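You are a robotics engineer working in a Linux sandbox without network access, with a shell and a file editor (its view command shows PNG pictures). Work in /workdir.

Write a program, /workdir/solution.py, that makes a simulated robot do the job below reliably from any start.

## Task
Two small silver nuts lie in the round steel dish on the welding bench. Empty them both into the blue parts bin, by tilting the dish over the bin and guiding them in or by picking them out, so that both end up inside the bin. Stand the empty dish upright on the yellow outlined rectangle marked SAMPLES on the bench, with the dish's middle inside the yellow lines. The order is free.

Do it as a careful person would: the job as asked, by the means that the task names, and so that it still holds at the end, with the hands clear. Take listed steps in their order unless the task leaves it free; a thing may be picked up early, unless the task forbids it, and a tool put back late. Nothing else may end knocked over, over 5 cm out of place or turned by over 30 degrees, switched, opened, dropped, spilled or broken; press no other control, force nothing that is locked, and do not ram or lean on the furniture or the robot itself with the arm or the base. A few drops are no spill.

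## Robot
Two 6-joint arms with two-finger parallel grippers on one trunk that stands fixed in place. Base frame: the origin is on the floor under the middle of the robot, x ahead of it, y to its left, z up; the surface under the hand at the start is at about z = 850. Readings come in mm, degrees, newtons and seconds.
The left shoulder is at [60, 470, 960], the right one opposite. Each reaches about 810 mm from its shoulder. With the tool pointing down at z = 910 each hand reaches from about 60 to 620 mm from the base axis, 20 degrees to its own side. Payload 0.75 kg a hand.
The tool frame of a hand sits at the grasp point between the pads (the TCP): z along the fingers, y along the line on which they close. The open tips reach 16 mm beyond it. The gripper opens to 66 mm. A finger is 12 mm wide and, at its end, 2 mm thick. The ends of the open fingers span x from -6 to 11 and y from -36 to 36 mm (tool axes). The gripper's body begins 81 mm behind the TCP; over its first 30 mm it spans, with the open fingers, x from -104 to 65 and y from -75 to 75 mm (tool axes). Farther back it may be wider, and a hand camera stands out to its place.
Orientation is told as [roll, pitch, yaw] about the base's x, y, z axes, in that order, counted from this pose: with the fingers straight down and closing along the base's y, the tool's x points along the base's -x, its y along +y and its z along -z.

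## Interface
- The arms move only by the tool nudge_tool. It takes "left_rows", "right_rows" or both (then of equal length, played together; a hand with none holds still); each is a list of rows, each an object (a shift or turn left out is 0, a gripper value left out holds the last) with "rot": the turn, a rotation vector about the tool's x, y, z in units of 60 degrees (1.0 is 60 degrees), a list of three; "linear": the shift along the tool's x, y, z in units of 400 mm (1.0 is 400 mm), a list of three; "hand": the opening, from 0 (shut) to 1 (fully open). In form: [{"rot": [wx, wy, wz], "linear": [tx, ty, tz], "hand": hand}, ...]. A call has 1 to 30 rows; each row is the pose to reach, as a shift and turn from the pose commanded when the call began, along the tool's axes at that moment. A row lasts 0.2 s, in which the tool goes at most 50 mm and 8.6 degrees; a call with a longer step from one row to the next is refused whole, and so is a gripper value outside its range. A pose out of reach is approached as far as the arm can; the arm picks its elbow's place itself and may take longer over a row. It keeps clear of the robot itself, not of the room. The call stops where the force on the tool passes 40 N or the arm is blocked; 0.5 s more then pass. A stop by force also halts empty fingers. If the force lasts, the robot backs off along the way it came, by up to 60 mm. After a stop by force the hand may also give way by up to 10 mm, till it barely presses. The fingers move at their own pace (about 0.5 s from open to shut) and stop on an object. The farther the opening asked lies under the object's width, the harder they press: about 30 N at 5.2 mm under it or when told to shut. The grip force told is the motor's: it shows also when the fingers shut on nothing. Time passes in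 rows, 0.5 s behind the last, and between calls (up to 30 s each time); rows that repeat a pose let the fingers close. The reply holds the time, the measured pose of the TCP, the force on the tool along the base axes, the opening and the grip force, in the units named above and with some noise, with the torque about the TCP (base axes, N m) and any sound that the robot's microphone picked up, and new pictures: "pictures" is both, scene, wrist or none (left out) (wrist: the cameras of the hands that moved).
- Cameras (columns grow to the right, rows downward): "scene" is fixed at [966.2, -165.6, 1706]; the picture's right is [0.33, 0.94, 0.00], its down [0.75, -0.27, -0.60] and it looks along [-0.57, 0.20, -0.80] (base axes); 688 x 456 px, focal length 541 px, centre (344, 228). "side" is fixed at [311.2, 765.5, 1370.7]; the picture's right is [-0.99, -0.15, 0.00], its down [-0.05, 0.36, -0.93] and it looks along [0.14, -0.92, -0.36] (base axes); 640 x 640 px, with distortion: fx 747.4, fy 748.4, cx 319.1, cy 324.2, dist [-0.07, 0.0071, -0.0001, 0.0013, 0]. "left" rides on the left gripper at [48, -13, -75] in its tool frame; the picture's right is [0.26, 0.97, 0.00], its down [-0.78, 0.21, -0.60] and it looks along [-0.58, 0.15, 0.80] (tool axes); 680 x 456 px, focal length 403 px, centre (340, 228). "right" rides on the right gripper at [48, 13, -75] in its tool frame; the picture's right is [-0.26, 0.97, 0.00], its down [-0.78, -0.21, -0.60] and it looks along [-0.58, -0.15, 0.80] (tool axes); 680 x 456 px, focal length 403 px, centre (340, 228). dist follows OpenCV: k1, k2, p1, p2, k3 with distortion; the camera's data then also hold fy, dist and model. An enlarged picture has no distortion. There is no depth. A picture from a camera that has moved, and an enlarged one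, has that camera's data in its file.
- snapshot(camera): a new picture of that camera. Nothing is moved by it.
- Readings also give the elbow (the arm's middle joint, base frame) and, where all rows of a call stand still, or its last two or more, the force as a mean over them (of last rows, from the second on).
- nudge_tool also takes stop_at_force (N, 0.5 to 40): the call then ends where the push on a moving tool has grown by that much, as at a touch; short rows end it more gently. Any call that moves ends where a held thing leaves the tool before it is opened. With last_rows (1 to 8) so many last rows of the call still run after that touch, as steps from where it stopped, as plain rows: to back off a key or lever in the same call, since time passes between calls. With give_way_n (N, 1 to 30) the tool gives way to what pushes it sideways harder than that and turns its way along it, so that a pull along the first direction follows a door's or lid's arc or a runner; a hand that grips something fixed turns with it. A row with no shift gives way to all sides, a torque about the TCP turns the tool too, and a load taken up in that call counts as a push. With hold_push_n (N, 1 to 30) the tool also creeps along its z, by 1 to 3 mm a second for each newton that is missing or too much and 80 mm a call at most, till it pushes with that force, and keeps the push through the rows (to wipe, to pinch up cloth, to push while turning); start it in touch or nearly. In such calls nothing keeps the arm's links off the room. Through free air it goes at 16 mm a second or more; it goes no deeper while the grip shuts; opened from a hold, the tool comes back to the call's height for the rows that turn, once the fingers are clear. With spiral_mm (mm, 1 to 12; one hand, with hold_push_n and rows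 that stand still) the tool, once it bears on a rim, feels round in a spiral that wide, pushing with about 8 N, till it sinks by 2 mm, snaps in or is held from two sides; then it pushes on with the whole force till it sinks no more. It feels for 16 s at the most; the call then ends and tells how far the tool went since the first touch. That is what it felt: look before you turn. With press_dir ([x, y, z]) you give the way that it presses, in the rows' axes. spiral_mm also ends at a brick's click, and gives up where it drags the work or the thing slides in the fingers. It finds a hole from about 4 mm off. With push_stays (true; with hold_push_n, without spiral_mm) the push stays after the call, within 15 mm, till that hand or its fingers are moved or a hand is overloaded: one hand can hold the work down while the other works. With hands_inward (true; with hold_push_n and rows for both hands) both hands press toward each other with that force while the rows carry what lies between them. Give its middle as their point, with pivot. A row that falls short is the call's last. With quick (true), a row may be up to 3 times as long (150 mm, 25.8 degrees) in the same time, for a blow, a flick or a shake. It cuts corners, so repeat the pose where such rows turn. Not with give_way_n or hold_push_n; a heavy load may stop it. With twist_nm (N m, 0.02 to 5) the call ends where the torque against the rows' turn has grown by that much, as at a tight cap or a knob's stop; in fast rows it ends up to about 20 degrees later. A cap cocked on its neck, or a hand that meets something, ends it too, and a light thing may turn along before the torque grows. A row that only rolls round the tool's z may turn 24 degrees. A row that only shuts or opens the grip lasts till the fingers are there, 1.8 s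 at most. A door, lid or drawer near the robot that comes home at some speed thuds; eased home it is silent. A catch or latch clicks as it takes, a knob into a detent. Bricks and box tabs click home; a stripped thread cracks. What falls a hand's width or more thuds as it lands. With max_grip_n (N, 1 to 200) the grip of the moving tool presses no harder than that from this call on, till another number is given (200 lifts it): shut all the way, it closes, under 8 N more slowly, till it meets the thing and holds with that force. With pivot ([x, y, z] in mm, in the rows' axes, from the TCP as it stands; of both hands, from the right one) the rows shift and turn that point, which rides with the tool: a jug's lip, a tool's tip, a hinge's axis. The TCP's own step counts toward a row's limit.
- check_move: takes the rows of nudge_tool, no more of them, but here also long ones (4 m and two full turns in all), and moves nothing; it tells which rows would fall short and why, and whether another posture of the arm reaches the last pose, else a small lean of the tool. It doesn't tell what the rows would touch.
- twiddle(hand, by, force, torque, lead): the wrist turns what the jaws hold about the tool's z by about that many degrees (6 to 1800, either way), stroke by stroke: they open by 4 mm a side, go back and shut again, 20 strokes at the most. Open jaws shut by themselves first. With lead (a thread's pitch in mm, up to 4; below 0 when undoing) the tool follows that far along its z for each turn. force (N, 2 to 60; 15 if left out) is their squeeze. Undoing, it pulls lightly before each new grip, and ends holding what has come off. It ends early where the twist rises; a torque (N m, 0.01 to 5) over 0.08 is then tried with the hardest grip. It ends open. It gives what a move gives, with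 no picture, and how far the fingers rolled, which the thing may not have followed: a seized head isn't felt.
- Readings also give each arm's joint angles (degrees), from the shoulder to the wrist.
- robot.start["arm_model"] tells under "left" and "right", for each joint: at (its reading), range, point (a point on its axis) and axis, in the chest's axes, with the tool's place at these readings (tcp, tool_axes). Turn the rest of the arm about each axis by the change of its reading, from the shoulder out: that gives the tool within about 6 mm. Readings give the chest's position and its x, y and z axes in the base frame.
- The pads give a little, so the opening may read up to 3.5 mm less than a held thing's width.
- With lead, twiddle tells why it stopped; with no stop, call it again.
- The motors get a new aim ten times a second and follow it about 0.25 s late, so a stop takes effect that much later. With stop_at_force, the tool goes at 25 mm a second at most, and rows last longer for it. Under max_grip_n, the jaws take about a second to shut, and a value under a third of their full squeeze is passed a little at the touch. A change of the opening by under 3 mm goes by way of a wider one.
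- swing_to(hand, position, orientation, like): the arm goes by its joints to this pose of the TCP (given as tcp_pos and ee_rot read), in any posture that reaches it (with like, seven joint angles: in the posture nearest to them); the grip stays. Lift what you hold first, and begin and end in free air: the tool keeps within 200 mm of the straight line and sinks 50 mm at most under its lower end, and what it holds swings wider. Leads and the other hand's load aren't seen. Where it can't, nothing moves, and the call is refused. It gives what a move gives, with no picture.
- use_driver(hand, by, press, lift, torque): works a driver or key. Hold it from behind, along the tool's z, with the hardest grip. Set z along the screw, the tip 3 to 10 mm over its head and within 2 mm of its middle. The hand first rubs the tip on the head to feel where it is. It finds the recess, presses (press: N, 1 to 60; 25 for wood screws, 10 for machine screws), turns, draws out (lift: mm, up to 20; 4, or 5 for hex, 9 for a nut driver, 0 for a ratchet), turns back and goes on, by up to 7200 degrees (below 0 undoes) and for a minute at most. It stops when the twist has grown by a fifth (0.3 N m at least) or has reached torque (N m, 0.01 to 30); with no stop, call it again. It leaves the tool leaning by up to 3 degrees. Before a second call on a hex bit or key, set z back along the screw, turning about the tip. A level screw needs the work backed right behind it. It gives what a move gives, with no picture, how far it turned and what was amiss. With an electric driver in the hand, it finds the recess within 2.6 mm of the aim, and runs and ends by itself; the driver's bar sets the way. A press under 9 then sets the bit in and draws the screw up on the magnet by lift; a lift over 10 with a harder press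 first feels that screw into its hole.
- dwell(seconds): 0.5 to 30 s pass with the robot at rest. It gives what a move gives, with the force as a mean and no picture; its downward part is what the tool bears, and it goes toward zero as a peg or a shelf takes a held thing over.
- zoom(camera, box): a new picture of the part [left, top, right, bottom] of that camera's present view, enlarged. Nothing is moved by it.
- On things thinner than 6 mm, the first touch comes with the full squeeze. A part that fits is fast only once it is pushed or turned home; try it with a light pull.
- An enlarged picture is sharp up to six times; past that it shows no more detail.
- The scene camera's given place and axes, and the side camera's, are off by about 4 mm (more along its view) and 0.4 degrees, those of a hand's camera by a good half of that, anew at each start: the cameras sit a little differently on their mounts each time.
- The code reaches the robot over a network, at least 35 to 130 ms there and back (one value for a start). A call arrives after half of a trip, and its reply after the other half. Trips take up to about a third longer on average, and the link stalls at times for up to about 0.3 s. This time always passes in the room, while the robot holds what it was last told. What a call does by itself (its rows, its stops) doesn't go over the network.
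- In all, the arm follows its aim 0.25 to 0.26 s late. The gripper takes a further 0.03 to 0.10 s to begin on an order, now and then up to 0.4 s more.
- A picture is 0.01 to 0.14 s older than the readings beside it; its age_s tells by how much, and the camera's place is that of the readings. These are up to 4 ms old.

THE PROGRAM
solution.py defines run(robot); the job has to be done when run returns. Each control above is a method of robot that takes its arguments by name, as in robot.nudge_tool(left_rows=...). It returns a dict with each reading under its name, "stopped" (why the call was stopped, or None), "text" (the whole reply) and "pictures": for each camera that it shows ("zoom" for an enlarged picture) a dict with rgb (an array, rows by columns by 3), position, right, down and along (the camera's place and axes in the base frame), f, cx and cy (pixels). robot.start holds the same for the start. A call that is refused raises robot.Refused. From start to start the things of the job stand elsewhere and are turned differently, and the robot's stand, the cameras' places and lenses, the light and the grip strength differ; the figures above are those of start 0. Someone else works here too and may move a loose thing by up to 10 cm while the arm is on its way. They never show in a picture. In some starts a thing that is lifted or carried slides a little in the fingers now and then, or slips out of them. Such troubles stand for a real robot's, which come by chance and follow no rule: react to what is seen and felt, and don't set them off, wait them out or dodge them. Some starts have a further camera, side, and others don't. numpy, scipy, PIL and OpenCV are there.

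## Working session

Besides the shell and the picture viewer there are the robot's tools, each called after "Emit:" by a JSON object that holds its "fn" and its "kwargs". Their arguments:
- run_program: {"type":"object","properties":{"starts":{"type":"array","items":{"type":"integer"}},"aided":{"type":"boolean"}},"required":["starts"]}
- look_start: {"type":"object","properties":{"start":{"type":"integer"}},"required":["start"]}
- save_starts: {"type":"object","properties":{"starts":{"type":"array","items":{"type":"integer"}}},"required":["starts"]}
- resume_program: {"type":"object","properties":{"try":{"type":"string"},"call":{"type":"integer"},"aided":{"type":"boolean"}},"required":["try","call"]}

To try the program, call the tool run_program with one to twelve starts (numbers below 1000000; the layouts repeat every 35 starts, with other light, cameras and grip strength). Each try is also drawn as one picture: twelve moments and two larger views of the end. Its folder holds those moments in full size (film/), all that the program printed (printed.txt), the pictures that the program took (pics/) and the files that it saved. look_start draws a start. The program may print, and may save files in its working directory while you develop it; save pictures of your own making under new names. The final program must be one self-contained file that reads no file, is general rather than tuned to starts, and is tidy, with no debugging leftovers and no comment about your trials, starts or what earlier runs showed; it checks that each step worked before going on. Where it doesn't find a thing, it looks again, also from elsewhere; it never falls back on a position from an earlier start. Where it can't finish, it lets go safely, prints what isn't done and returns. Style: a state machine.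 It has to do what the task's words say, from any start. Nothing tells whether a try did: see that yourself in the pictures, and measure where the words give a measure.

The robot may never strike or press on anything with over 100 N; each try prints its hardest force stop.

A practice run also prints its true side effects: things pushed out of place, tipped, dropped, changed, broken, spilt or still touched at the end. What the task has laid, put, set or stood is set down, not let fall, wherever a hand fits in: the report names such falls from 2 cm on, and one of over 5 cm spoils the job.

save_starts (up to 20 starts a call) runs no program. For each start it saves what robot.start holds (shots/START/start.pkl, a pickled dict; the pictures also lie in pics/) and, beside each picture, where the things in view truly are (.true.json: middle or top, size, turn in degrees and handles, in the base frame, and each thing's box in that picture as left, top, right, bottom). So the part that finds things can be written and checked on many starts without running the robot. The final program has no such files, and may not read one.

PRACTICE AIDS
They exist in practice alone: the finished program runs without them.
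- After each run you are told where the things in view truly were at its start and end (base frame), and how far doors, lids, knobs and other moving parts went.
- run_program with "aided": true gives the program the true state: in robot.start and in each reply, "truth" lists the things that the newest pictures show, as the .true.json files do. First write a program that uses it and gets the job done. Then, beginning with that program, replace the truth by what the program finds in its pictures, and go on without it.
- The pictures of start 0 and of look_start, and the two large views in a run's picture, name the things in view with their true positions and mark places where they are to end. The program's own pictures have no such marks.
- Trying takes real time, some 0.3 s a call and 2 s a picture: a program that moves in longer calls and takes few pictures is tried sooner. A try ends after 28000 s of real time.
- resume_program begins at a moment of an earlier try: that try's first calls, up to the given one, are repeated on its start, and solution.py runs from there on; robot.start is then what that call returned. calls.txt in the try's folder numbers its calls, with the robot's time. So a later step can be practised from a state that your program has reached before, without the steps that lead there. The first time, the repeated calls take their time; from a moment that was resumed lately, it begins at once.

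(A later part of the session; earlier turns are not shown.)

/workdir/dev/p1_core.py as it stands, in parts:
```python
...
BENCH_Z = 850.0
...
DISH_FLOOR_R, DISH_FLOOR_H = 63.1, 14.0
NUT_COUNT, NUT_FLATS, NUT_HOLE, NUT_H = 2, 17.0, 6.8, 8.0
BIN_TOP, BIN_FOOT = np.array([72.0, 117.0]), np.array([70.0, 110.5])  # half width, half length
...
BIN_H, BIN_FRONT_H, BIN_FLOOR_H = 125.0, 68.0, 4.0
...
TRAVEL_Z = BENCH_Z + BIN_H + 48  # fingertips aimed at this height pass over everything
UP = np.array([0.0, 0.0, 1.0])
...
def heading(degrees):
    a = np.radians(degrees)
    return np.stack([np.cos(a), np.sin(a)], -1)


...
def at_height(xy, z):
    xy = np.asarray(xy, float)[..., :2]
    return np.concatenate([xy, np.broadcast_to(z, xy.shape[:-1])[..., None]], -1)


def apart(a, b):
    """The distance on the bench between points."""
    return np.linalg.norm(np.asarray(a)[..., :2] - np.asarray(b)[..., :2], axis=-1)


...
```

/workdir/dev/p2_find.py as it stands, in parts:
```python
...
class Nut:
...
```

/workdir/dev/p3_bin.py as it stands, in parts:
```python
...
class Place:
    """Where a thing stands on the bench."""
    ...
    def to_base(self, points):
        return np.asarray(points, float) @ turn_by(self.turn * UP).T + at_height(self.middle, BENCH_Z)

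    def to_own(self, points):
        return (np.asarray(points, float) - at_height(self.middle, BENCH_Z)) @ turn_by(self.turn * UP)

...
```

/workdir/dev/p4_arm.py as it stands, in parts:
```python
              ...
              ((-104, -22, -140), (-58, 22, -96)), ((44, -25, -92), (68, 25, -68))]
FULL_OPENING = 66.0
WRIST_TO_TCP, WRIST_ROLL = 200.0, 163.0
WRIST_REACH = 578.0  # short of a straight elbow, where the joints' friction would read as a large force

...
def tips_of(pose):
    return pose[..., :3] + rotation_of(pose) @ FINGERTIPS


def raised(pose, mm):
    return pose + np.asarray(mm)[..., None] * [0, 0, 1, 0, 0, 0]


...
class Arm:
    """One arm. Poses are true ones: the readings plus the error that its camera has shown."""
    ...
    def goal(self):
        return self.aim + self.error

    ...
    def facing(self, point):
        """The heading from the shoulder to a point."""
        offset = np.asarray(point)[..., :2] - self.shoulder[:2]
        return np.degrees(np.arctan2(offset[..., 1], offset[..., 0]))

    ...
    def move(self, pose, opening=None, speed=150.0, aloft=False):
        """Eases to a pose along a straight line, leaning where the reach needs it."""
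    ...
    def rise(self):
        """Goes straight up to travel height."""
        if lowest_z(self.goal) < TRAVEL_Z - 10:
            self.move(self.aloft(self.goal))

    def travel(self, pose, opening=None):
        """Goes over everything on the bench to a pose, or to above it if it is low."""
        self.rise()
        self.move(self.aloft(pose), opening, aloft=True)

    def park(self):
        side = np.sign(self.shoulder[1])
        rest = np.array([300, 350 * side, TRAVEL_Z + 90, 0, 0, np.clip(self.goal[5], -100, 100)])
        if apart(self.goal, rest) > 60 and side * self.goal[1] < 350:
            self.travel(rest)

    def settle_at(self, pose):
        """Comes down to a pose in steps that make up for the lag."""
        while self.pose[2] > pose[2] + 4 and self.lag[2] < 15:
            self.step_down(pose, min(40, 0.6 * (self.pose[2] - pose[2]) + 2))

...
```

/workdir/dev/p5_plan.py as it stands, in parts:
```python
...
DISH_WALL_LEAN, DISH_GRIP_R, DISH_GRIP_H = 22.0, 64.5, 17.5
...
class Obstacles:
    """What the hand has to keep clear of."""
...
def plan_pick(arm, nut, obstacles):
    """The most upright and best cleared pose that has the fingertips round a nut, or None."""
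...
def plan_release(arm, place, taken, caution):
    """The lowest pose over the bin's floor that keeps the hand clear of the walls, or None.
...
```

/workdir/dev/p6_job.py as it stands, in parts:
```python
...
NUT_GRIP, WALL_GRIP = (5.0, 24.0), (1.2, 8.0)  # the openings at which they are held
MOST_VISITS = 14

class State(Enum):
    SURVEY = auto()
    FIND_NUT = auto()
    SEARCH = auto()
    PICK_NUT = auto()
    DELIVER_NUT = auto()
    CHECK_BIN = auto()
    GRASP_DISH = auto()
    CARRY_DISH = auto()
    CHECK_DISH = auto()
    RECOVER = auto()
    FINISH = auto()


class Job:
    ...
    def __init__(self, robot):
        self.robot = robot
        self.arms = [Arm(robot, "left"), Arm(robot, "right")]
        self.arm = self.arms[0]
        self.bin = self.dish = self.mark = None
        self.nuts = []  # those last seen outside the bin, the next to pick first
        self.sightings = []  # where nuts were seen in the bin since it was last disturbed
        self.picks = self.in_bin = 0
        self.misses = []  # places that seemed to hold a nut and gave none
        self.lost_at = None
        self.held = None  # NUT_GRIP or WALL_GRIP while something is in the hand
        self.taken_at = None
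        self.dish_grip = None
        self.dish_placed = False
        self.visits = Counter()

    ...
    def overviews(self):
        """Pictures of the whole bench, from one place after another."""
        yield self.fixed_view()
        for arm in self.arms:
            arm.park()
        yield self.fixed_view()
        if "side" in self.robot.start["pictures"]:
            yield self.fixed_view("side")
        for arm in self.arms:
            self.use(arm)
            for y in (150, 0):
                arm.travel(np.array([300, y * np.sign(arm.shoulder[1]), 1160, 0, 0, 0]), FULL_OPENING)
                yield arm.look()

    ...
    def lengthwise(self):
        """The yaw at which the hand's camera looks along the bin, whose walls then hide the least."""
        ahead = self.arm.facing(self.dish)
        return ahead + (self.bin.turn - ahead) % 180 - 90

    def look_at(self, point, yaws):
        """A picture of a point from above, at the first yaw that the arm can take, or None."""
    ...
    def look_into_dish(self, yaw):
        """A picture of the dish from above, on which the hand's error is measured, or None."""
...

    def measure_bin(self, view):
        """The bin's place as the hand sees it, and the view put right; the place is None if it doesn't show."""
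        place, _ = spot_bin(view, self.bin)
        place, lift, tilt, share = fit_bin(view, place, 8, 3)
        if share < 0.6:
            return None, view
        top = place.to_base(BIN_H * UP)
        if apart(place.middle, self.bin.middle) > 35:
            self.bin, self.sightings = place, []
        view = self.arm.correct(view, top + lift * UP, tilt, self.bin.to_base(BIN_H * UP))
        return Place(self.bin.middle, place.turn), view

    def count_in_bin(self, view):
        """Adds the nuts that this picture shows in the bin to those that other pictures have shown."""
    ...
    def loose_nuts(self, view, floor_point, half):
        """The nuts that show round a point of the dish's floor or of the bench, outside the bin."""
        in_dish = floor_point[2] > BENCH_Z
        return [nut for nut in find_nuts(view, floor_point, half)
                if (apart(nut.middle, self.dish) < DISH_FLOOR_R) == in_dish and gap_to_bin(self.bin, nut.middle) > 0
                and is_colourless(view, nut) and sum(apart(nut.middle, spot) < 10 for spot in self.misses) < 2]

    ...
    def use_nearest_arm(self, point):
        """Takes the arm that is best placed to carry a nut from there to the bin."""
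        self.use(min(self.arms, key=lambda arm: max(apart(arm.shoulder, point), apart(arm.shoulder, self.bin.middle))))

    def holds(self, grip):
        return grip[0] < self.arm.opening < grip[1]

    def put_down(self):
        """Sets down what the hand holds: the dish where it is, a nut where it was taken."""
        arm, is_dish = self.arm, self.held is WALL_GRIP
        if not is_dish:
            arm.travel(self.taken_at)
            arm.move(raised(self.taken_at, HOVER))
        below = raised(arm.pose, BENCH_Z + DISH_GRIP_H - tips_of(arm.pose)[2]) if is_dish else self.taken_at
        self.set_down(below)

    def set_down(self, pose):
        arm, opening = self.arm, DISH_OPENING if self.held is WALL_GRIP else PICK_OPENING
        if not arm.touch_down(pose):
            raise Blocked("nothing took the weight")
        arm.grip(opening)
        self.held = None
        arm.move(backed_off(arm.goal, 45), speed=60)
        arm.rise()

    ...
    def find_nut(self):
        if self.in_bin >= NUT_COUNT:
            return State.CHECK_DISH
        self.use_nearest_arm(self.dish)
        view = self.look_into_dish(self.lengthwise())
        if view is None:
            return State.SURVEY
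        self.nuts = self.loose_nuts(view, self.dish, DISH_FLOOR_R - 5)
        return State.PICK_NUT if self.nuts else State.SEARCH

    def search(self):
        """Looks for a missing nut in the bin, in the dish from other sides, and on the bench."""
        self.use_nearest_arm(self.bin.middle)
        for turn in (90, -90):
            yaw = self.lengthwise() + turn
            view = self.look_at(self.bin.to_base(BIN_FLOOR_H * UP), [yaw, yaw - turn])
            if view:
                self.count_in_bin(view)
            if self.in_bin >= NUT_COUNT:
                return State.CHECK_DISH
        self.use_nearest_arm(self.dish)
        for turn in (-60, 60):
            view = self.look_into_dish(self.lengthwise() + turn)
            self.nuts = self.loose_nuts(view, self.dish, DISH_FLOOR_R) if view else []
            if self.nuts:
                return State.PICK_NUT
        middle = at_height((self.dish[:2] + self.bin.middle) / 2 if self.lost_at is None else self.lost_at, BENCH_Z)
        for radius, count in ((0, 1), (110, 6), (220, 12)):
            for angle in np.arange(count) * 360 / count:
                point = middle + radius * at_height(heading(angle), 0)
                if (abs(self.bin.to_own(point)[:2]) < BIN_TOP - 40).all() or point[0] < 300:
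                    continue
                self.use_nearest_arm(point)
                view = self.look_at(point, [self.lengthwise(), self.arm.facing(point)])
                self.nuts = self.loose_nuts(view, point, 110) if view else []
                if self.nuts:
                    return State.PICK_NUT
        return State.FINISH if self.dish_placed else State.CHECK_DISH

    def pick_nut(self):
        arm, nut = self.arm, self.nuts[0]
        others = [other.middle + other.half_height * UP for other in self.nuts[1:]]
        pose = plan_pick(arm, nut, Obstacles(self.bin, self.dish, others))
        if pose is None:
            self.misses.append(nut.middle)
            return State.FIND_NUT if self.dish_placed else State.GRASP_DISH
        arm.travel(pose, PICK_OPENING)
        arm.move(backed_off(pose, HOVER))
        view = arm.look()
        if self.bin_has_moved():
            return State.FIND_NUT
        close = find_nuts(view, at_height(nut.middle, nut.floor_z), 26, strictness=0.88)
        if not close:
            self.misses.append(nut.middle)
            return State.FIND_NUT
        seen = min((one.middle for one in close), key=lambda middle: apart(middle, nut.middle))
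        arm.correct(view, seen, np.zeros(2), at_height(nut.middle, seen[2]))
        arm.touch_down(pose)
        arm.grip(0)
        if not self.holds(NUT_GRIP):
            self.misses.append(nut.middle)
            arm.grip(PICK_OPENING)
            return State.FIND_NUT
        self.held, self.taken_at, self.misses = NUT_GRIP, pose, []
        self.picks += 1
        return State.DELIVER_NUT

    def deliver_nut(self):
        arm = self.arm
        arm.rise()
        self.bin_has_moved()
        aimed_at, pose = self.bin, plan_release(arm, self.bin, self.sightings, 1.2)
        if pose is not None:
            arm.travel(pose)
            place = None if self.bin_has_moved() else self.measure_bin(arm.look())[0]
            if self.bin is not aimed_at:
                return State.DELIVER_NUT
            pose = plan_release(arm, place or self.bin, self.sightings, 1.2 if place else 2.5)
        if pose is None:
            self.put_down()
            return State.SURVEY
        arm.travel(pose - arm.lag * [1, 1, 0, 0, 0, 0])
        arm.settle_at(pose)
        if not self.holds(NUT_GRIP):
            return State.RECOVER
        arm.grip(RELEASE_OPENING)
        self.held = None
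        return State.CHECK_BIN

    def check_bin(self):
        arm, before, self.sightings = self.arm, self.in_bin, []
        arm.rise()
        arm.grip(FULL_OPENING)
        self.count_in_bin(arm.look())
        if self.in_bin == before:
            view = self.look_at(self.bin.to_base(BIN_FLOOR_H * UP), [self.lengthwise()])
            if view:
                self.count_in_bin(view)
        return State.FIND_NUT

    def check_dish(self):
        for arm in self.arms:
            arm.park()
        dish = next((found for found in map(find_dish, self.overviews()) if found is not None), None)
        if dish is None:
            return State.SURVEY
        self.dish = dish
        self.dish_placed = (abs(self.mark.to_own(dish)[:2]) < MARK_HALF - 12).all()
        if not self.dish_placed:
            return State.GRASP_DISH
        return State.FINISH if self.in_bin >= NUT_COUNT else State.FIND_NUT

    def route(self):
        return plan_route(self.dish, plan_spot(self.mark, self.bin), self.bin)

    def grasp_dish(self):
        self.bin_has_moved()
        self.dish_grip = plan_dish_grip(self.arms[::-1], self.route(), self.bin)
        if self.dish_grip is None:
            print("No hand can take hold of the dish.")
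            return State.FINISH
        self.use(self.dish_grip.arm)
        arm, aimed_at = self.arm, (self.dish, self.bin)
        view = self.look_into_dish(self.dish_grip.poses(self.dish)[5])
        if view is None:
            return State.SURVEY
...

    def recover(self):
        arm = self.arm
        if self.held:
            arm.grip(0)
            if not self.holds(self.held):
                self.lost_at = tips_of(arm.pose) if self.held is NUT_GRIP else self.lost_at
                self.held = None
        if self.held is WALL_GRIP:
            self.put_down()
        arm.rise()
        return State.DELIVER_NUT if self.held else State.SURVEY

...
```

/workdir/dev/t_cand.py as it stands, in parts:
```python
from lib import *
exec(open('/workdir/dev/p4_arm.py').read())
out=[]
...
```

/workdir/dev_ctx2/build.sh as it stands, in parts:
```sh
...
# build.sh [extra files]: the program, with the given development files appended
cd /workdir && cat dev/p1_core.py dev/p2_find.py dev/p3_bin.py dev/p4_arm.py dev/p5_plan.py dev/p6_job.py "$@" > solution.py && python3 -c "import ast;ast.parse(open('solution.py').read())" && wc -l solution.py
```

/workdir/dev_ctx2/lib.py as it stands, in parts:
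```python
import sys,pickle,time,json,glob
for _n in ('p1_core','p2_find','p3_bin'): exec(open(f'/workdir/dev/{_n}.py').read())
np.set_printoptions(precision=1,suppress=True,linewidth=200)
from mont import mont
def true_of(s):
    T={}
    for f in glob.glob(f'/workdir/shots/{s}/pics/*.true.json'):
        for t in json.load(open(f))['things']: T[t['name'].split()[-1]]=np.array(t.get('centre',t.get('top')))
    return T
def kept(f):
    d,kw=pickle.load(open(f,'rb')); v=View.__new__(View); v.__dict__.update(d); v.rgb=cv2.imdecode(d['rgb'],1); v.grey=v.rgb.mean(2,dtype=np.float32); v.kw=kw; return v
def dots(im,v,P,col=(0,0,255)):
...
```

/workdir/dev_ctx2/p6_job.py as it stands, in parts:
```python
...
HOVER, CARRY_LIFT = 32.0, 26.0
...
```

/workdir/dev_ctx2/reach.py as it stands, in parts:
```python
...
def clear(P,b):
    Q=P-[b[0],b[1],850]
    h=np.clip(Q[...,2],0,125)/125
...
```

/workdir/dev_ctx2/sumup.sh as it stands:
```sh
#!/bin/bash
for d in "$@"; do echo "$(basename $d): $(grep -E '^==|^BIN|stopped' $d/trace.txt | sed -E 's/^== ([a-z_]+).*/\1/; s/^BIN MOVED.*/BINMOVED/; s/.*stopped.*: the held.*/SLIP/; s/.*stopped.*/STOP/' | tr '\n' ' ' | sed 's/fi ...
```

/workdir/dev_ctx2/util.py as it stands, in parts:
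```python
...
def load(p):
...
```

```bash
cd /workdir; python3 - <<'E'
p='dev/p6_job.py'; s=open(p).read()
s=s.replace("    SEARCH = auto()\n","    SEARCH_BIN = auto()\n    SEARCH_DISH = auto()\n    SEARCH_BENCH = auto()\n")
s=s.replace("else State.SEARCH\n","else State.SEARCH_BIN\n")
old=s[s.index("    def search(self):"):s.index("    def pick_nut")]
new='''    def search_bin(self):
        """A missing nut may be in the bin already, hidden so far by a wall or a finger."""
        self.use_nearest_arm(self.bin.middle)
        for turn in (90, -90):
            self.look_into_bin([self.lengthwise() + turn, self.lengthwise()])
            if self.in_bin >= NUT_COUNT:
                return State.CHECK_DISH
        return State.SEARCH_DISH

    def search_dish(self):
        self.use_nearest_arm(self.dish)
        for turn in (-60, 60):
            view = self.look_into_dish(self.lengthwise() + turn)
            self.nuts = self.loose_nuts(view, self.dish, DISH_FLOOR_R) if view else []
            if self.nuts:
                return State.PICK_NUT
        return State.SEARCH_BENCH

    def search_bench(self):
        """Looks at the bench in widening rings round the place where the nut was lost."""
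        middle = (self.dish[:2] + self.bin.middle) / 2 if self.lost_at is None else self.lost_at[:2]
        rings = np.vstack([[0, 0], 110 * heading(np.arange(0, 360, 60)), 220 * heading(np.arange(0, 360, 30))])
        for point in at_height(middle + rings, BENCH_Z):
            under_bin = (abs(self.bin.to_own(point)[:2]) < BIN_TOP - 40).all()
            if under_bin or point[0] < PARK_X:
                continue
            self.use_nearest_arm(point)
            view = self.look_at(point, [self.lengthwise(), self.arm.facing(point)])
            self.nuts = self.loose_nuts(view, point, 110) if view else []
            if self.nuts:
                return State.PICK_NUT
        return State.FINISH if self.dish_placed else State.CHECK_DISH

'''
s=s.replace(old,new)
s=s.replace('''            view = self.look_at(self.bin.to_base(BIN_FLOOR_H * UP), [self.lengthwise()])
            if view:
                self.count_in_bin(view)
''','''            self.look_into_bin([self.lengthwise()])
''')
s=s.replace('''    def measure_bin(self, view):''','''    def look_into_bin(self, yaws):
        view = self.look_at(self.bin.to_base(BIN_FLOOR_H * UP), yaws)
        if view:
            self.count_in_bin(view)

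    def measure_bin(self, view):''')
s=s.replace("np.array([300, y * np.sign(arm.shoulder[1]), 1160, 0, 0, 0])","np.array([PARK_X, y * np.sign(arm.shoulder[1]), TRAVEL_Z + 140, 0, 0, 0])")
old=s[s.index("    def put_down(self):"):s.index("    def set_down(")]
new='''    def put_down(self):
        """Sets down what the hand holds: the dish where it is, a nut where it was taken."""
        arm = self.arm
        if self.held is WALL_GRIP:
            self.set_down(raised(arm.pose, BENCH_Z + DISH_GRIP_H - tips_of(arm.pose)[2]))
        else:
            arm.travel(self.taken_at)
            arm.move(raised(self.taken_at, HOVER))
            self.set_down(self.taken_at)

'''
s=s.replace(old,new)
r=s[s.index("    def route(self):"):s.index("    def grasp_dish(")]
s=s.replace(r,'').replace("    def holds(self, grip):",r+"    def holds(self, grip):")
s=s.replace("MOST_VISITS = 14","MOST_VISITS = 14  # to any one state, before the job is given up")
s=s.replace('''        self.lost_at = None
''','''        self.lost_at = None  # where a nut last slipped from the fingers
''')
s=s.replace('''        self.taken_at = None
''','''        self.taken_at = None  # the pose in which the held nut was gripped
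''')
s=s.replace('''    def check_dish(self):
''','''    def check_dish(self):
        """With the hands out of the way, sees whether the dish stands upright inside the yellow lines."""
''')
s=s.replace('''    def pick_nut(self):
''','''    def pick_nut(self):
        """Hovers over the nut, looks again from there, feels for the floor and grips."""
''')
s=s.replace('''    def deliver_nut(self):
''','''    def deliver_nut(self):
        """Takes the nut as deep into the bin as the hand fits, and lets go."""
''')
s=s.replace('''    def grasp_dish(self):
''','''    def grasp_dish(self):
        """Grips the dish by its wall, with one finger inside."""
''')
s=s.replace('''    def recover(self):
''','''    def recover(self):
        """After a slip or a stop: feels whether the load is still held, and gets the hand clear."""
''')
open(p,'w').write(s)
p='dev/p4_arm.py'; s=open(p).read()
old=s[s.index("    def park(self):"):s.index("    def settle_at(")]
new='''    def park(self):
        """Gets out of the way of the other arm and of the scene camera."""
        self.rise()
        side = np.sign(self.shoulder[1])
        rest = np.array([PARK_X, PARK_Y * side, TRAVEL_Z + 90, 0, 0, np.clip(self.goal[5], -100, 100)])
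        if apart(self.goal, rest) > 60 and side * self.goal[1] < PARK_Y:
            self.travel(rest)

'''
s=s.replace(old,new).replace("FULL_OPENING = 66.0\n","FULL_OPENING = 66.0\nPARK_X, PARK_Y = 300.0, 350.0\n")
open(p,'w').write(s)
E
sed -i 's/(search|/(search_bin|/' dev/sumup.sh; cd dev; cat > t_wall2.py <<'E'
from lib import *
for _n in ('p4_arm','p5_plan'): exec(open(f'/workdir/dev/{_n}.py').read())
class R: start=pickle.load(open('/workdir/shots/0/start.pkl','rb'))
L,Rr=Arm(R,'left'),Arm(R,'right')
f=lambda p:'--' if p is None else '%2.0f'%np.linalg.norm(p[3:5])
for d in [(390,10),(390,60),(390,110),(440,60),(440,110)]:
    d=np.array(d,float); b=Place(d+[180,40],0.)
    a=[f(plan_pick(L,Nut(np.r_[d+54*heading(h),868],h,False),Obstacles(b,d))) for h in range(0,360,45)]
    t=[f(plan_pick(L,Nut(np.r_[d,868],0.,False),Obstacles(b,d,[np.r_[d+17.5*heading(h),872]]))) for h in range(0,180,60)]
    e=d+[140,-220]
    r=[f(plan_pick(Rr,Nut(np.r_[e+54*heading(h),868],h,False),Obstacles(b,e))) for h in range(0,360,45)]
    l=[f(plan_pick(L,Nut(np.r_[e+54*heading(h),868],h,False),Obstacles(b,e))) for h in range(0,360,45)]
    print(d,*a,'|',*t,'| R',*r,'| L',*l,'| R release',plan_release(Rr,b,[],1.2) is not None, [max(apart(x.shoulder,e),apart(x.shoulder,b.middle)).round() for x in (L,Rr)])
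E
python3 t_wall2.py
```

```text
[390.  10.] 24 16 12  6 16 24 24 24 | 20 28  4 | R 24 24 24 24 16 12 24 24 | L -- -- -- -- -- -- -- -- | R release True [np.float64(827.0), np.float64(728.0)]
[390.  60.] 24 24 24 16 24 24 24 24 | 20 20  0 | R 24 24 24 16 16 12 12 24 | L -- -- -- -- -- -- -- -- | R release True [np.float64(786.0), np.float64(765.0)]
[390. 110.] 24 24 24 16 24 24 24 24 | 20 20 20 | R 28 24 28 22  6 --  6 22 | L -- -- -- -- -- -- -- -- | R release True [np.float64(746.0), np.float64(803.0)]
[440.  60.] 24 24 12 12 16 24 24 24 | 20 20  0 | R 32 28 36 17 -- -- 11 22 | L -- -- -- -- -- -- -- -- | R release True [np.float64(817.0), np.float64(799.0)]
[440. 110.] 24 24 24 16 24 24 24 24 | 20 20  0 | R 39 36 40 -- -- -- -- 41 | L -- -- -- -- -- -- -- -- | R release False [np.float64(779.0), np.float64(836.0)]
```

```bash
cd /workdir; ls dev; cat dev/build.sh; wc -l dev/p*.py; cat dev/p1_core.py dev/p2_find.py
```

```text
base.py
build.sh
crop.py
hooks.py
lib.py
log.py
mark.py
mont.py
o_drop.py
o_move.py
p1_core.py
p2_find.py
p3_bin.py
p4_arm.py
p5_plan.py
p6_job.py
reach.py
reach2.py
show.py
sumup.sh
t_all.py
t_bench.py
t_bench2.py
t_bindims.py
t_binw.py
t_cand.py
t_cand2.py
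t_cand3.py
t_count.py
t_dims.py
t_dish0.py
t_droop.py
t_loose.py
t_mount.py
t_nuts.py
t_plan.py
t_plan2.py
t_scene.py
t_sil.py
t_sil2.py
t_str.py
t_tips.py
t_v.py
t_wall.py
t_wall2.py
util.py
x1.py
#!/bin/sh
# build.sh [extra files]: the program, with the given development files appended
cd /workdir && cat dev/p1_core.py dev/p2_find.py dev/p3_bin.py dev/p4_arm.py dev/p5_plan.py dev/p6_job.py "$@" > solution.py && python3 -c "import ast;ast.parse(open('solution.py').read())" && wc -l solution.py
  184 dev/p1_core.py
  186 dev/p2_find.py
  126 dev/p3_bin.py
  255 dev/p4_arm.py
  134 dev/p5_plan.py
  411 dev/p6_job.py
 1296 total
"""Picks the two nuts out of the steel dish, lays them in the blue bin, and stands the dish on SAMPLES."""
import copy
from collections import Counter
from dataclasses import dataclass
from enum import Enum, auto

import cv2
import numpy as np
from scipy.ndimage import gaussian_filter1d, map_coordinates, maximum_filter
from scipy.optimize import least_squares, minimize
from scipy.signal import fftconvolve
from scipy.spatial.transform import Rotation

# The things of the job: lengths in mm, heights above the bench.
BENCH_Z = 850.0
BENCH_MIDDLE, BENCH_HALF = np.array([520.0, 40.0]), 460.0
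DISH_RIM_R, DISH_RIM_H = 74.6, 41.3
DISH_FLOOR_R, DISH_FLOOR_H = 63.1, 14.0
NUT_COUNT, NUT_FLATS, NUT_HOLE, NUT_H = 2, 17.0, 6.8, 8.0
BIN_TOP, BIN_FOOT = np.array([72.0, 117.0]), np.array([70.0, 110.5])  # half width, half length
BIN_INSIDE = np.array([66.0, 104.0])
BIN_H, BIN_FRONT_H, BIN_FLOOR_H = 125.0, 68.0, 4.0
MARK_HALF = np.array([82.0, 55.0])  # to the middle of the yellow lines

DISH_FLOOR_Z, BIN_FLOOR_Z = BENCH_Z + DISH_FLOOR_H, BENCH_Z + BIN_FLOOR_H
TRAVEL_Z = BENCH_Z + BIN_H + 48  # fingertips aimed at this height pass over everything

UP = np.array([0.0, 0.0, 1.0])


# ---------------------------------------------------------------- geometry and pictures


def turn_by(degrees):
    """The rotation matrix of a rotation vector given in degrees."""
    return Rotation.from_rotvec(np.asarray(degrees, float), degrees=True).as_matrix()


def heading(degrees):
    a = np.radians(degrees)
    return np.stack([np.cos(a), np.sin(a)], -1)


def unit(v):
    return v / (np.linalg.norm(v, axis=-1, keepdims=True) + 1e-9)


def at_height(xy, z):
    xy = np.asarray(xy, float)[..., :2]
    return np.concatenate([xy, np.broadcast_to(z, xy.shape[:-1])[..., None]], -1)


def apart(a, b):
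    """The distance on the bench between points."""
    return np.linalg.norm(np.asarray(a)[..., :2] - np.asarray(b)[..., :2], axis=-1)


def clear_of(point, others, mm):
    return all(apart(point, other) > mm for other in others)


def combinations(*choices):
    """Every way to take one value from each list, as one array for each list."""
    return [grid.ravel().astype(float) for grid in np.meshgrid(*choices)]


def along_segments(starts, ends, count):
    """Points spread along straight segments, and the segments' directions there."""
    starts, ends = np.asarray(starts, float), np.asarray(ends, float)
    share = np.linspace(0.12, 0.88, count)[None, :, None]
    points = starts[:, None] + share * (ends - starts)[:, None]
    return points.reshape(-1, 3), np.repeat(unit(ends - starts), count, 0)


class View:
    """A picture with its camera."""

    def __init__(self, picture):
        self.rgb = np.asarray(picture["rgb"])
        self.grey = self.rgb.mean(2, dtype=np.float32)
        self.position = np.array(picture["position"], float)
        self.axes = np.array([picture[k] for k in ("right", "down", "along")], float)
        self.focal = np.array([picture["f"], picture.get("fy", picture["f"])], float)
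        self.centre = np.array([picture["cx"], picture["cy"]], float) - 0.5
        self.radial = np.array(picture.get("dist", [0.0, 0.0]), float)[:2]
        self.size = np.array(self.grey.shape[::-1])

    def project(self, points):
        local = (np.asarray(points, float) - self.position) @ self.axes.T
        xy = local[..., :2] / np.maximum(local[..., 2:], 1e-3)
        r2 = np.minimum((xy * xy).sum(-1, keepdims=True), 1.0)
        return self.centre + self.focal * xy * (1 + self.radial[0] * r2 + self.radial[1] * r2 * r2)

    def shows(self, points, border=2):
        uv = self.project(points)
        return ((uv >= border) & (uv <= self.size - 1 - border)).all(-1)

    def pixels_per_mm(self, points):
        return self.focal[0] / np.maximum((np.asarray(points) - self.position) @ self.axes[2], 1.0)

    def from_above(self, image, middle, z, half, step):
        """The image redrawn as a square map of the plane at height z, and the map's x, y."""
        steps = np.arange(-half, half + step / 2, step)
        xy = np.stack(np.meshgrid(steps, steps), -1) + np.asarray(middle)[:2]
        uv = self.project(at_height(xy, z)).astype(np.float32)
        shrink = step * self.pixels_per_mm(at_height(middle, z))
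        if shrink > 1.3:
            image = cv2.GaussianBlur(image, (0, 0), min(0.4 * shrink, 4.0))
        return cv2.remap(image, uv[..., 0], uv[..., 1], cv2.INTER_LINEAR, borderValue=(np.nan,) * 3), xy

    def shifted(self, shift, turn, about):
        """The same picture with its camera turned about a point and then shifted."""
        other, rotation = copy.copy(self), turn_by(turn)
        other.position = rotation @ (self.position - about) + about + shift
        other.axes = self.axes @ rotation.T
        return other


def edge_directions(image, faint=2.0):
    """Each pixel's edge as a complex number: twice the edge's angle, length from 0 to 1."""
    smooth = cv2.GaussianBlur(image, (0, 0), 1.0)
    slope = np.nan_to_num(cv2.Sobel(smooth, cv2.CV_32F, 1, 0) + 1j * cv2.Sobel(smooth, cv2.CV_32F, 0, 1)) / 8
    return slope * slope / (abs(slope) ** 2 + faint ** 2)


def outline_match(edges, points, directions, step, blur):
    """For every place on a map: how well the edges round it follow a flat outline, up to 1."""
    cells = points[:, :2] / step
    half = int(abs(cells).max() + 4)
    wanted = np.conj((directions[:, 1] - 1j * directions[:, 0]) ** 2) / len(points)
    kernel = np.zeros((2 * half + 1, 2 * half + 1), np.complex64)
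    index = np.rint(half - cells).astype(int)
    np.add.at(kernel, (index[:, 1], index[:, 0]), wanted)
    return cv2.GaussianBlur(fftconvolve(edges, kernel, "same").real, (0, 0), blur)


def fit_edges(view, image, outline, guess, spread, reaches, faint=3.0):
    """Fits the numbers of a model so that its outline lies on the image's edges.

    outline(numbers) gives points, their directions and their kinds: 1 for a step in
    brightness, 2 for a thin bright line, 0 for a hidden point. spread tells how far each
    number may be from the guess, reaches how far (mm) to search in each round. Returns the
    numbers and the share of the points in view that found their edge.
    """
    guess = np.array(guess, float)
    numbers, share = guess.copy(), 0.0
    for reach in reaches:
        points, directions, kinds = outline(numbers)
        uv, scale = view.project(points), view.pixels_per_mm(points)
        along = unit(view.project(points + 0.1 * directions) - uv)
        across = along[:, ::-1] * [1, -1]
        seen = (kinds > 0) & view.shows(points, 5)
        if seen.sum() < 8:
            return numbers, 0.0
        pixels = np.median(scale[seen])
        search = max(reach * pixels, 2.0)
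        offsets = np.arange(-int(2 * search) - 8, int(2 * search) + 9) / 2
        probes = uv[:, None, None] + offsets[:, None, None] * across[:, None, None]
        probes = probes + np.arange(-2, 3)[:, None] * along[:, None, None]
        profile = map_coordinates(image, [probes[..., 1], probes[..., 0]], order=1, mode="nearest")
        seen &= np.isfinite(profile).all((1, 2))
        profile = np.nan_to_num(profile)
        width = np.clip(0.9 * pixels, 2.0, 4.0)
        step = 2 * abs(gaussian_filter1d(profile.mean(2), 2.0, axis=1, order=1))
        line = -2 * width * gaussian_filter1d(profile.mean(2), width, axis=1, order=2)
        askew = abs(np.gradient(gaussian_filter1d(profile, 2.0, axis=1), axis=2).mean(2))
        strength = np.maximum(np.where(kinds[:, None] == 2, line, step) - 2 * askew, 0)
        peaks = (strength == maximum_filter(strength, (1, 5))) & (abs(offsets) <= search)
        best = (np.sqrt(strength) * peaks * np.exp(-0.5 * (offsets / search) ** 2)).argmax(1)
        weight = seen * np.minimum((strength * peaks)[np.arange(len(best)), best] / faint, 1)
        found = uv + offsets[best, None] * across

        def misses(x):
            return ((view.project(outline(x)[0]) - found) * across).sum(1)

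        def residuals(x):
            off = misses(x) / max(search / 5, 0.7)
            softened = np.sign(off) * np.sqrt(np.log1p(off * off))
            return np.r_[weight * softened * np.sqrt(100 / len(off)), (x - guess) / spread]

        numbers = least_squares(residuals, numbers, x_scale=np.minimum(spread, 1), max_nfev=12).x
        hits = (abs(misses(numbers)) < max(1.2, 0.5 * pixels)) & (weight > 0.5)
        share = hits.sum() / max(seen.sum(), 0.5 * (kinds > 0).sum())
    return numbers, share


# ---------------------------------------------------------------- seeing the dish and the nuts

NUT_SCORE, NUT_SHARE = (0.41, 0.48), (0.39, 0.55)  # the least match of a nut: lying flat, on edge
NUT_SPACING = 12.0  # matches that lie closer together are one nut


def dish_outline(view, centre, tilt=(0, 0)):
    """The rim and the floor's edge of a dish whose floor has its middle at centre."""
    out = at_height(heading(np.arange(0, 360, 3)), 0)
    rotation = turn_by([*tilt, 0])
    rim = (out * DISH_RIM_R + UP * (DISH_RIM_H - DISH_FLOOR_H)) @ rotation.T + centre
    floor = (out * DISH_FLOOR_R) @ rotation.T + centre
    sight = view.position - floor
    open_to_view = (sight * out).sum(1) < 0.3 * sight[:, 2]
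    round_about = np.cross(UP, out) @ rotation.T
    return (np.vstack([rim, floor]), np.vstack([round_about, round_about]),
            np.r_[np.full(len(rim), 2), open_to_view.astype(int)])


def blueness(view):
    """Above zero on the bin's blue, below zero on the bench."""
    red, green, blue = view.rgb.astype(np.float32).transpose(2, 0, 1)
    return 100 * np.minimum(0.7 * blue - red - 5, 2 * (0.87 * blue - green)) / (blue + 20)


def wide_patches(mask, width):
    """The mask without what is narrower than that, and with a small border."""
    mask = cv2.morphologyEx(mask.astype(np.uint8), cv2.MORPH_OPEN, np.ones((width, width)))
    return cv2.dilate(mask, np.ones((5, 5))) > 0


def black_mask(view):
    """Where the robot's black parts hide the bench."""
    brightest = cv2.GaussianBlur(view.rgb, (0, 0), 1.5).max(2)
    return (brightest < 0.36 * np.percentile(brightest, 85)) & (blueness(view) < 0)


def steel_only(view):
    """The grey picture without the robot and the bin."""
    return np.where(wide_patches(black_mask(view) | (blueness(view) > 0), 21), np.float32(np.nan), view.grey)


def spot_dish(view, middle, half, lifts=(0,)):
    """The best match of the dish's two circles: its score and the middle of the floor."""
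    step, best, image = 1.5, (0.0, None), steel_only(view)
    out = at_height(heading(np.arange(0, 360, 1.5)), 0)
    for lift in lifts:
        match = 0
        for radius, height in ((DISH_RIM_R, DISH_RIM_H), (DISH_FLOOR_R, DISH_FLOOR_H)):
            plan, xy = view.from_above(image, middle, BENCH_Z + height + lift, half + 85, step)
            match = match + outline_match(edge_directions(plan), out * radius, np.cross(UP, out), step, 1.2) / 2
        match[abs(xy - middle[:2]).max(-1) > half] = 0
        cell = np.unravel_index(match.argmax(), match.shape)
        if match[cell] > best[0]:
            best = (match[cell], at_height(xy[cell], DISH_FLOOR_Z + lift))
    return best


def fit_dish(view, centre, lift_spread, tilt_spread):
    """The middle of the dish's floor, its tilt, and the share of its edges that were found."""
    image, best = steel_only(view), (centre, np.zeros(2), 0.0)
    spread = np.array([20, 20, lift_spread, tilt_spread, tilt_spread])
    for tilt in [(0, 0), *(tilt_spread * heading(np.arange(0, 360, 60)))]:
        numbers, share = fit_edges(view, image, lambda x: dish_outline(view, x[:3], x[3:]),
                                   [*centre, *tilt], spread, (4, 3, 2, 1.2), faint=2.0)
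        if share > best[2]:
            best = (numbers[:3], numbers[3:], share)
        if share > 0.85:
            break
    return best


def find_dish(view, middle=BENCH_MIDDLE, half=BENCH_HALF - 85):
    """The middle of the dish's floor in a picture from afar, or None."""
    score, centre = spot_dish(view, middle, half)
    if score < 0.24:
        return None
    centre, _, share = fit_dish(view, centre, 2, 0.2)
    return at_height(centre, DISH_FLOOR_Z) if share > 0.4 else None


@dataclass
class Nut:
    middle: np.ndarray
    turn: float  # the heading that one of its flats faces, or of its hole where it stands on edge
    on_edge: bool
    score: float = 0.0

    @property
    def repeat(self):
        """After how many degrees it looks the same."""
        return 180 if self.on_edge else 60

    @property
    def half_height(self):
        return (NUT_FLATS if self.on_edge else NUT_H) / 2

    @property
    def floor_z(self):
        return self.middle[2] - self.half_height

    def outline(self, camera, count=8):
        """Its edges, their directions, and whether they show from the camera."""
        rotation = turn_by(self.turn * UP) @ turn_by([0, 90 * self.on_edge, 0])
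        eye = unit(camera - self.middle) @ rotation
        corners = at_height(heading(30 + 60 * np.arange(7)), 0) / np.sqrt(3)
        outer, hole, front = corners * NUT_FLATS, corners * NUT_HOLE, np.copysign(NUT_H / 2, eye[2]) * UP
        flats, face = heading(60 + 60 * np.arange(6)) @ eye[:2] > 0.14, np.full(6, abs(eye[2]) > 0.2)
        starts = np.vstack([outer[:-1] + front, hole[:-1] + front, outer[:-1] - front, outer[:-1] - front])
        ends = np.vstack([outer[1:] + front, hole[1:] + front, outer[1:] - front, outer[:-1] + front])
        shows = np.r_[face | flats, face, flats, (flats | np.roll(flats, 1)) & self.on_edge]
        points, directions = along_segments(starts, ends, count)
        return points @ rotation.T + self.middle, directions @ rotation.T, np.repeat(shows.astype(int), count)


def spot_nuts(view, image, floor_point, half, on_edge):
    """The places round a point of a level floor that look most like a nut, the best first."""
    step = 0.45
    kind = Nut(floor_point, 0, on_edge)
    middle = floor_point + kind.half_height * UP
    plan, xy = view.from_above(image, middle, middle[2], half + 16, step)
    edges = edge_directions(plan, 1.5)
    sight = view.position - middle
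    onto_plan = np.eye(3) - np.outer(UP, sight / sight[2])
    turns, matches = np.arange(0, kind.repeat, 10.0), []
    for turn in turns:
        points, directions, shows = Nut(middle, turn, on_edge).outline(view.position, 16)
        matches.append(outline_match(edges, (points - middle)[shows > 0] @ onto_plan,
                                     unit(directions[shows > 0] @ onto_plan), step, 1.0))
    match = np.max(matches, 0) * (apart(xy, middle) <= half)
    nuts = []
    while len(nuts) < 8 and match.max() > 0.3:
        cell = np.unravel_index(match.argmax(), match.shape)
        turn = turns[np.argmax([one[cell] for one in matches])]
        nuts.append(Nut(at_height(xy[cell], middle[2]), turn, on_edge, float(match[cell])))
        match[apart(xy, xy[cell]) < NUT_FLATS - 2] = 0
    return nuts


def fit_nut(view, nut):
    """The nut placed exactly on its edges, and the share of them that were found."""
    shows = nut.outline(view.position)[2]

    def placed(x):
        return Nut(at_height(x[:2], nut.middle[2]), x[2], nut.on_edge, nut.score)

    numbers, share = fit_edges(view, view.grey, lambda x: (*placed(x).outline(view.position)[:2], shows),
                               [*nut.middle[:2], nut.turn], np.array([5, 5, 10]), (1.0, 0.6), faint=2.0)
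    return placed(numbers), share


def find_nuts(view, floor_point, half, strictness=1.0):
    """The nuts round a point of a level floor, flat or on edge, the surest first."""
    image = np.where(wide_patches(black_mask(view), 41), np.float32(np.nan), view.grey)
    rough = [nut for on_edge in (False, True) for nut in spot_nuts(view, image, floor_point, half, on_edge)]
    candidates = [nut for near in rough
                  for nut in spot_nuts(view, image, at_height(near.middle, near.floor_z), 5, near.on_edge)]
    nuts = []
    for nut in sorted(candidates, key=lambda nut: NUT_SCORE[nut.on_edge] - nut.score):
        new = clear_of(nut.middle, [other.middle for other in nuts], NUT_SPACING)
        if new and nut.score > strictness * NUT_SCORE[nut.on_edge]:
            nut, share = fit_nut(view, nut)
            if share > strictness * NUT_SHARE[nut.on_edge]:
                nuts.append(nut)
    return nuts


def colours_round(view, nut):
    """The colours on a supposed nut, and those on a ring round it."""
    plan, xy = view.from_above(view.rgb.astype(np.float32), nut.middle, nut.middle[2], 18, 0.5)
    out, shown = apart(xy, nut.middle), np.isfinite(plan).all(2)
    return plan[shown & (out < 9)], plan[shown & (abs(out - 15) < 3)]


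def is_colourless(view, nut):
    inner, _ = colours_round(view, nut)
    return np.percentile(np.ptp(inner, axis=1) / (inner.max(1) + 40), 75) < 0.33


def stands_out_from_blue(view, nut):
    """Whether it is greyer or darker than the bin's floor round it, which a scuff is not."""
    inner, ring = colours_round(view, nut)
    inner_tint, ring_tint = (np.percentile((rgb[:, 2] - rgb[:, 0]) / (rgb[:, 2] + 20), 25) for rgb in (inner, ring))
    return inner_tint < 0.45 * ring_tint or np.percentile(inner[:, 2], 20) < 0.62 * np.percentile(ring[:, 2], 35)
```

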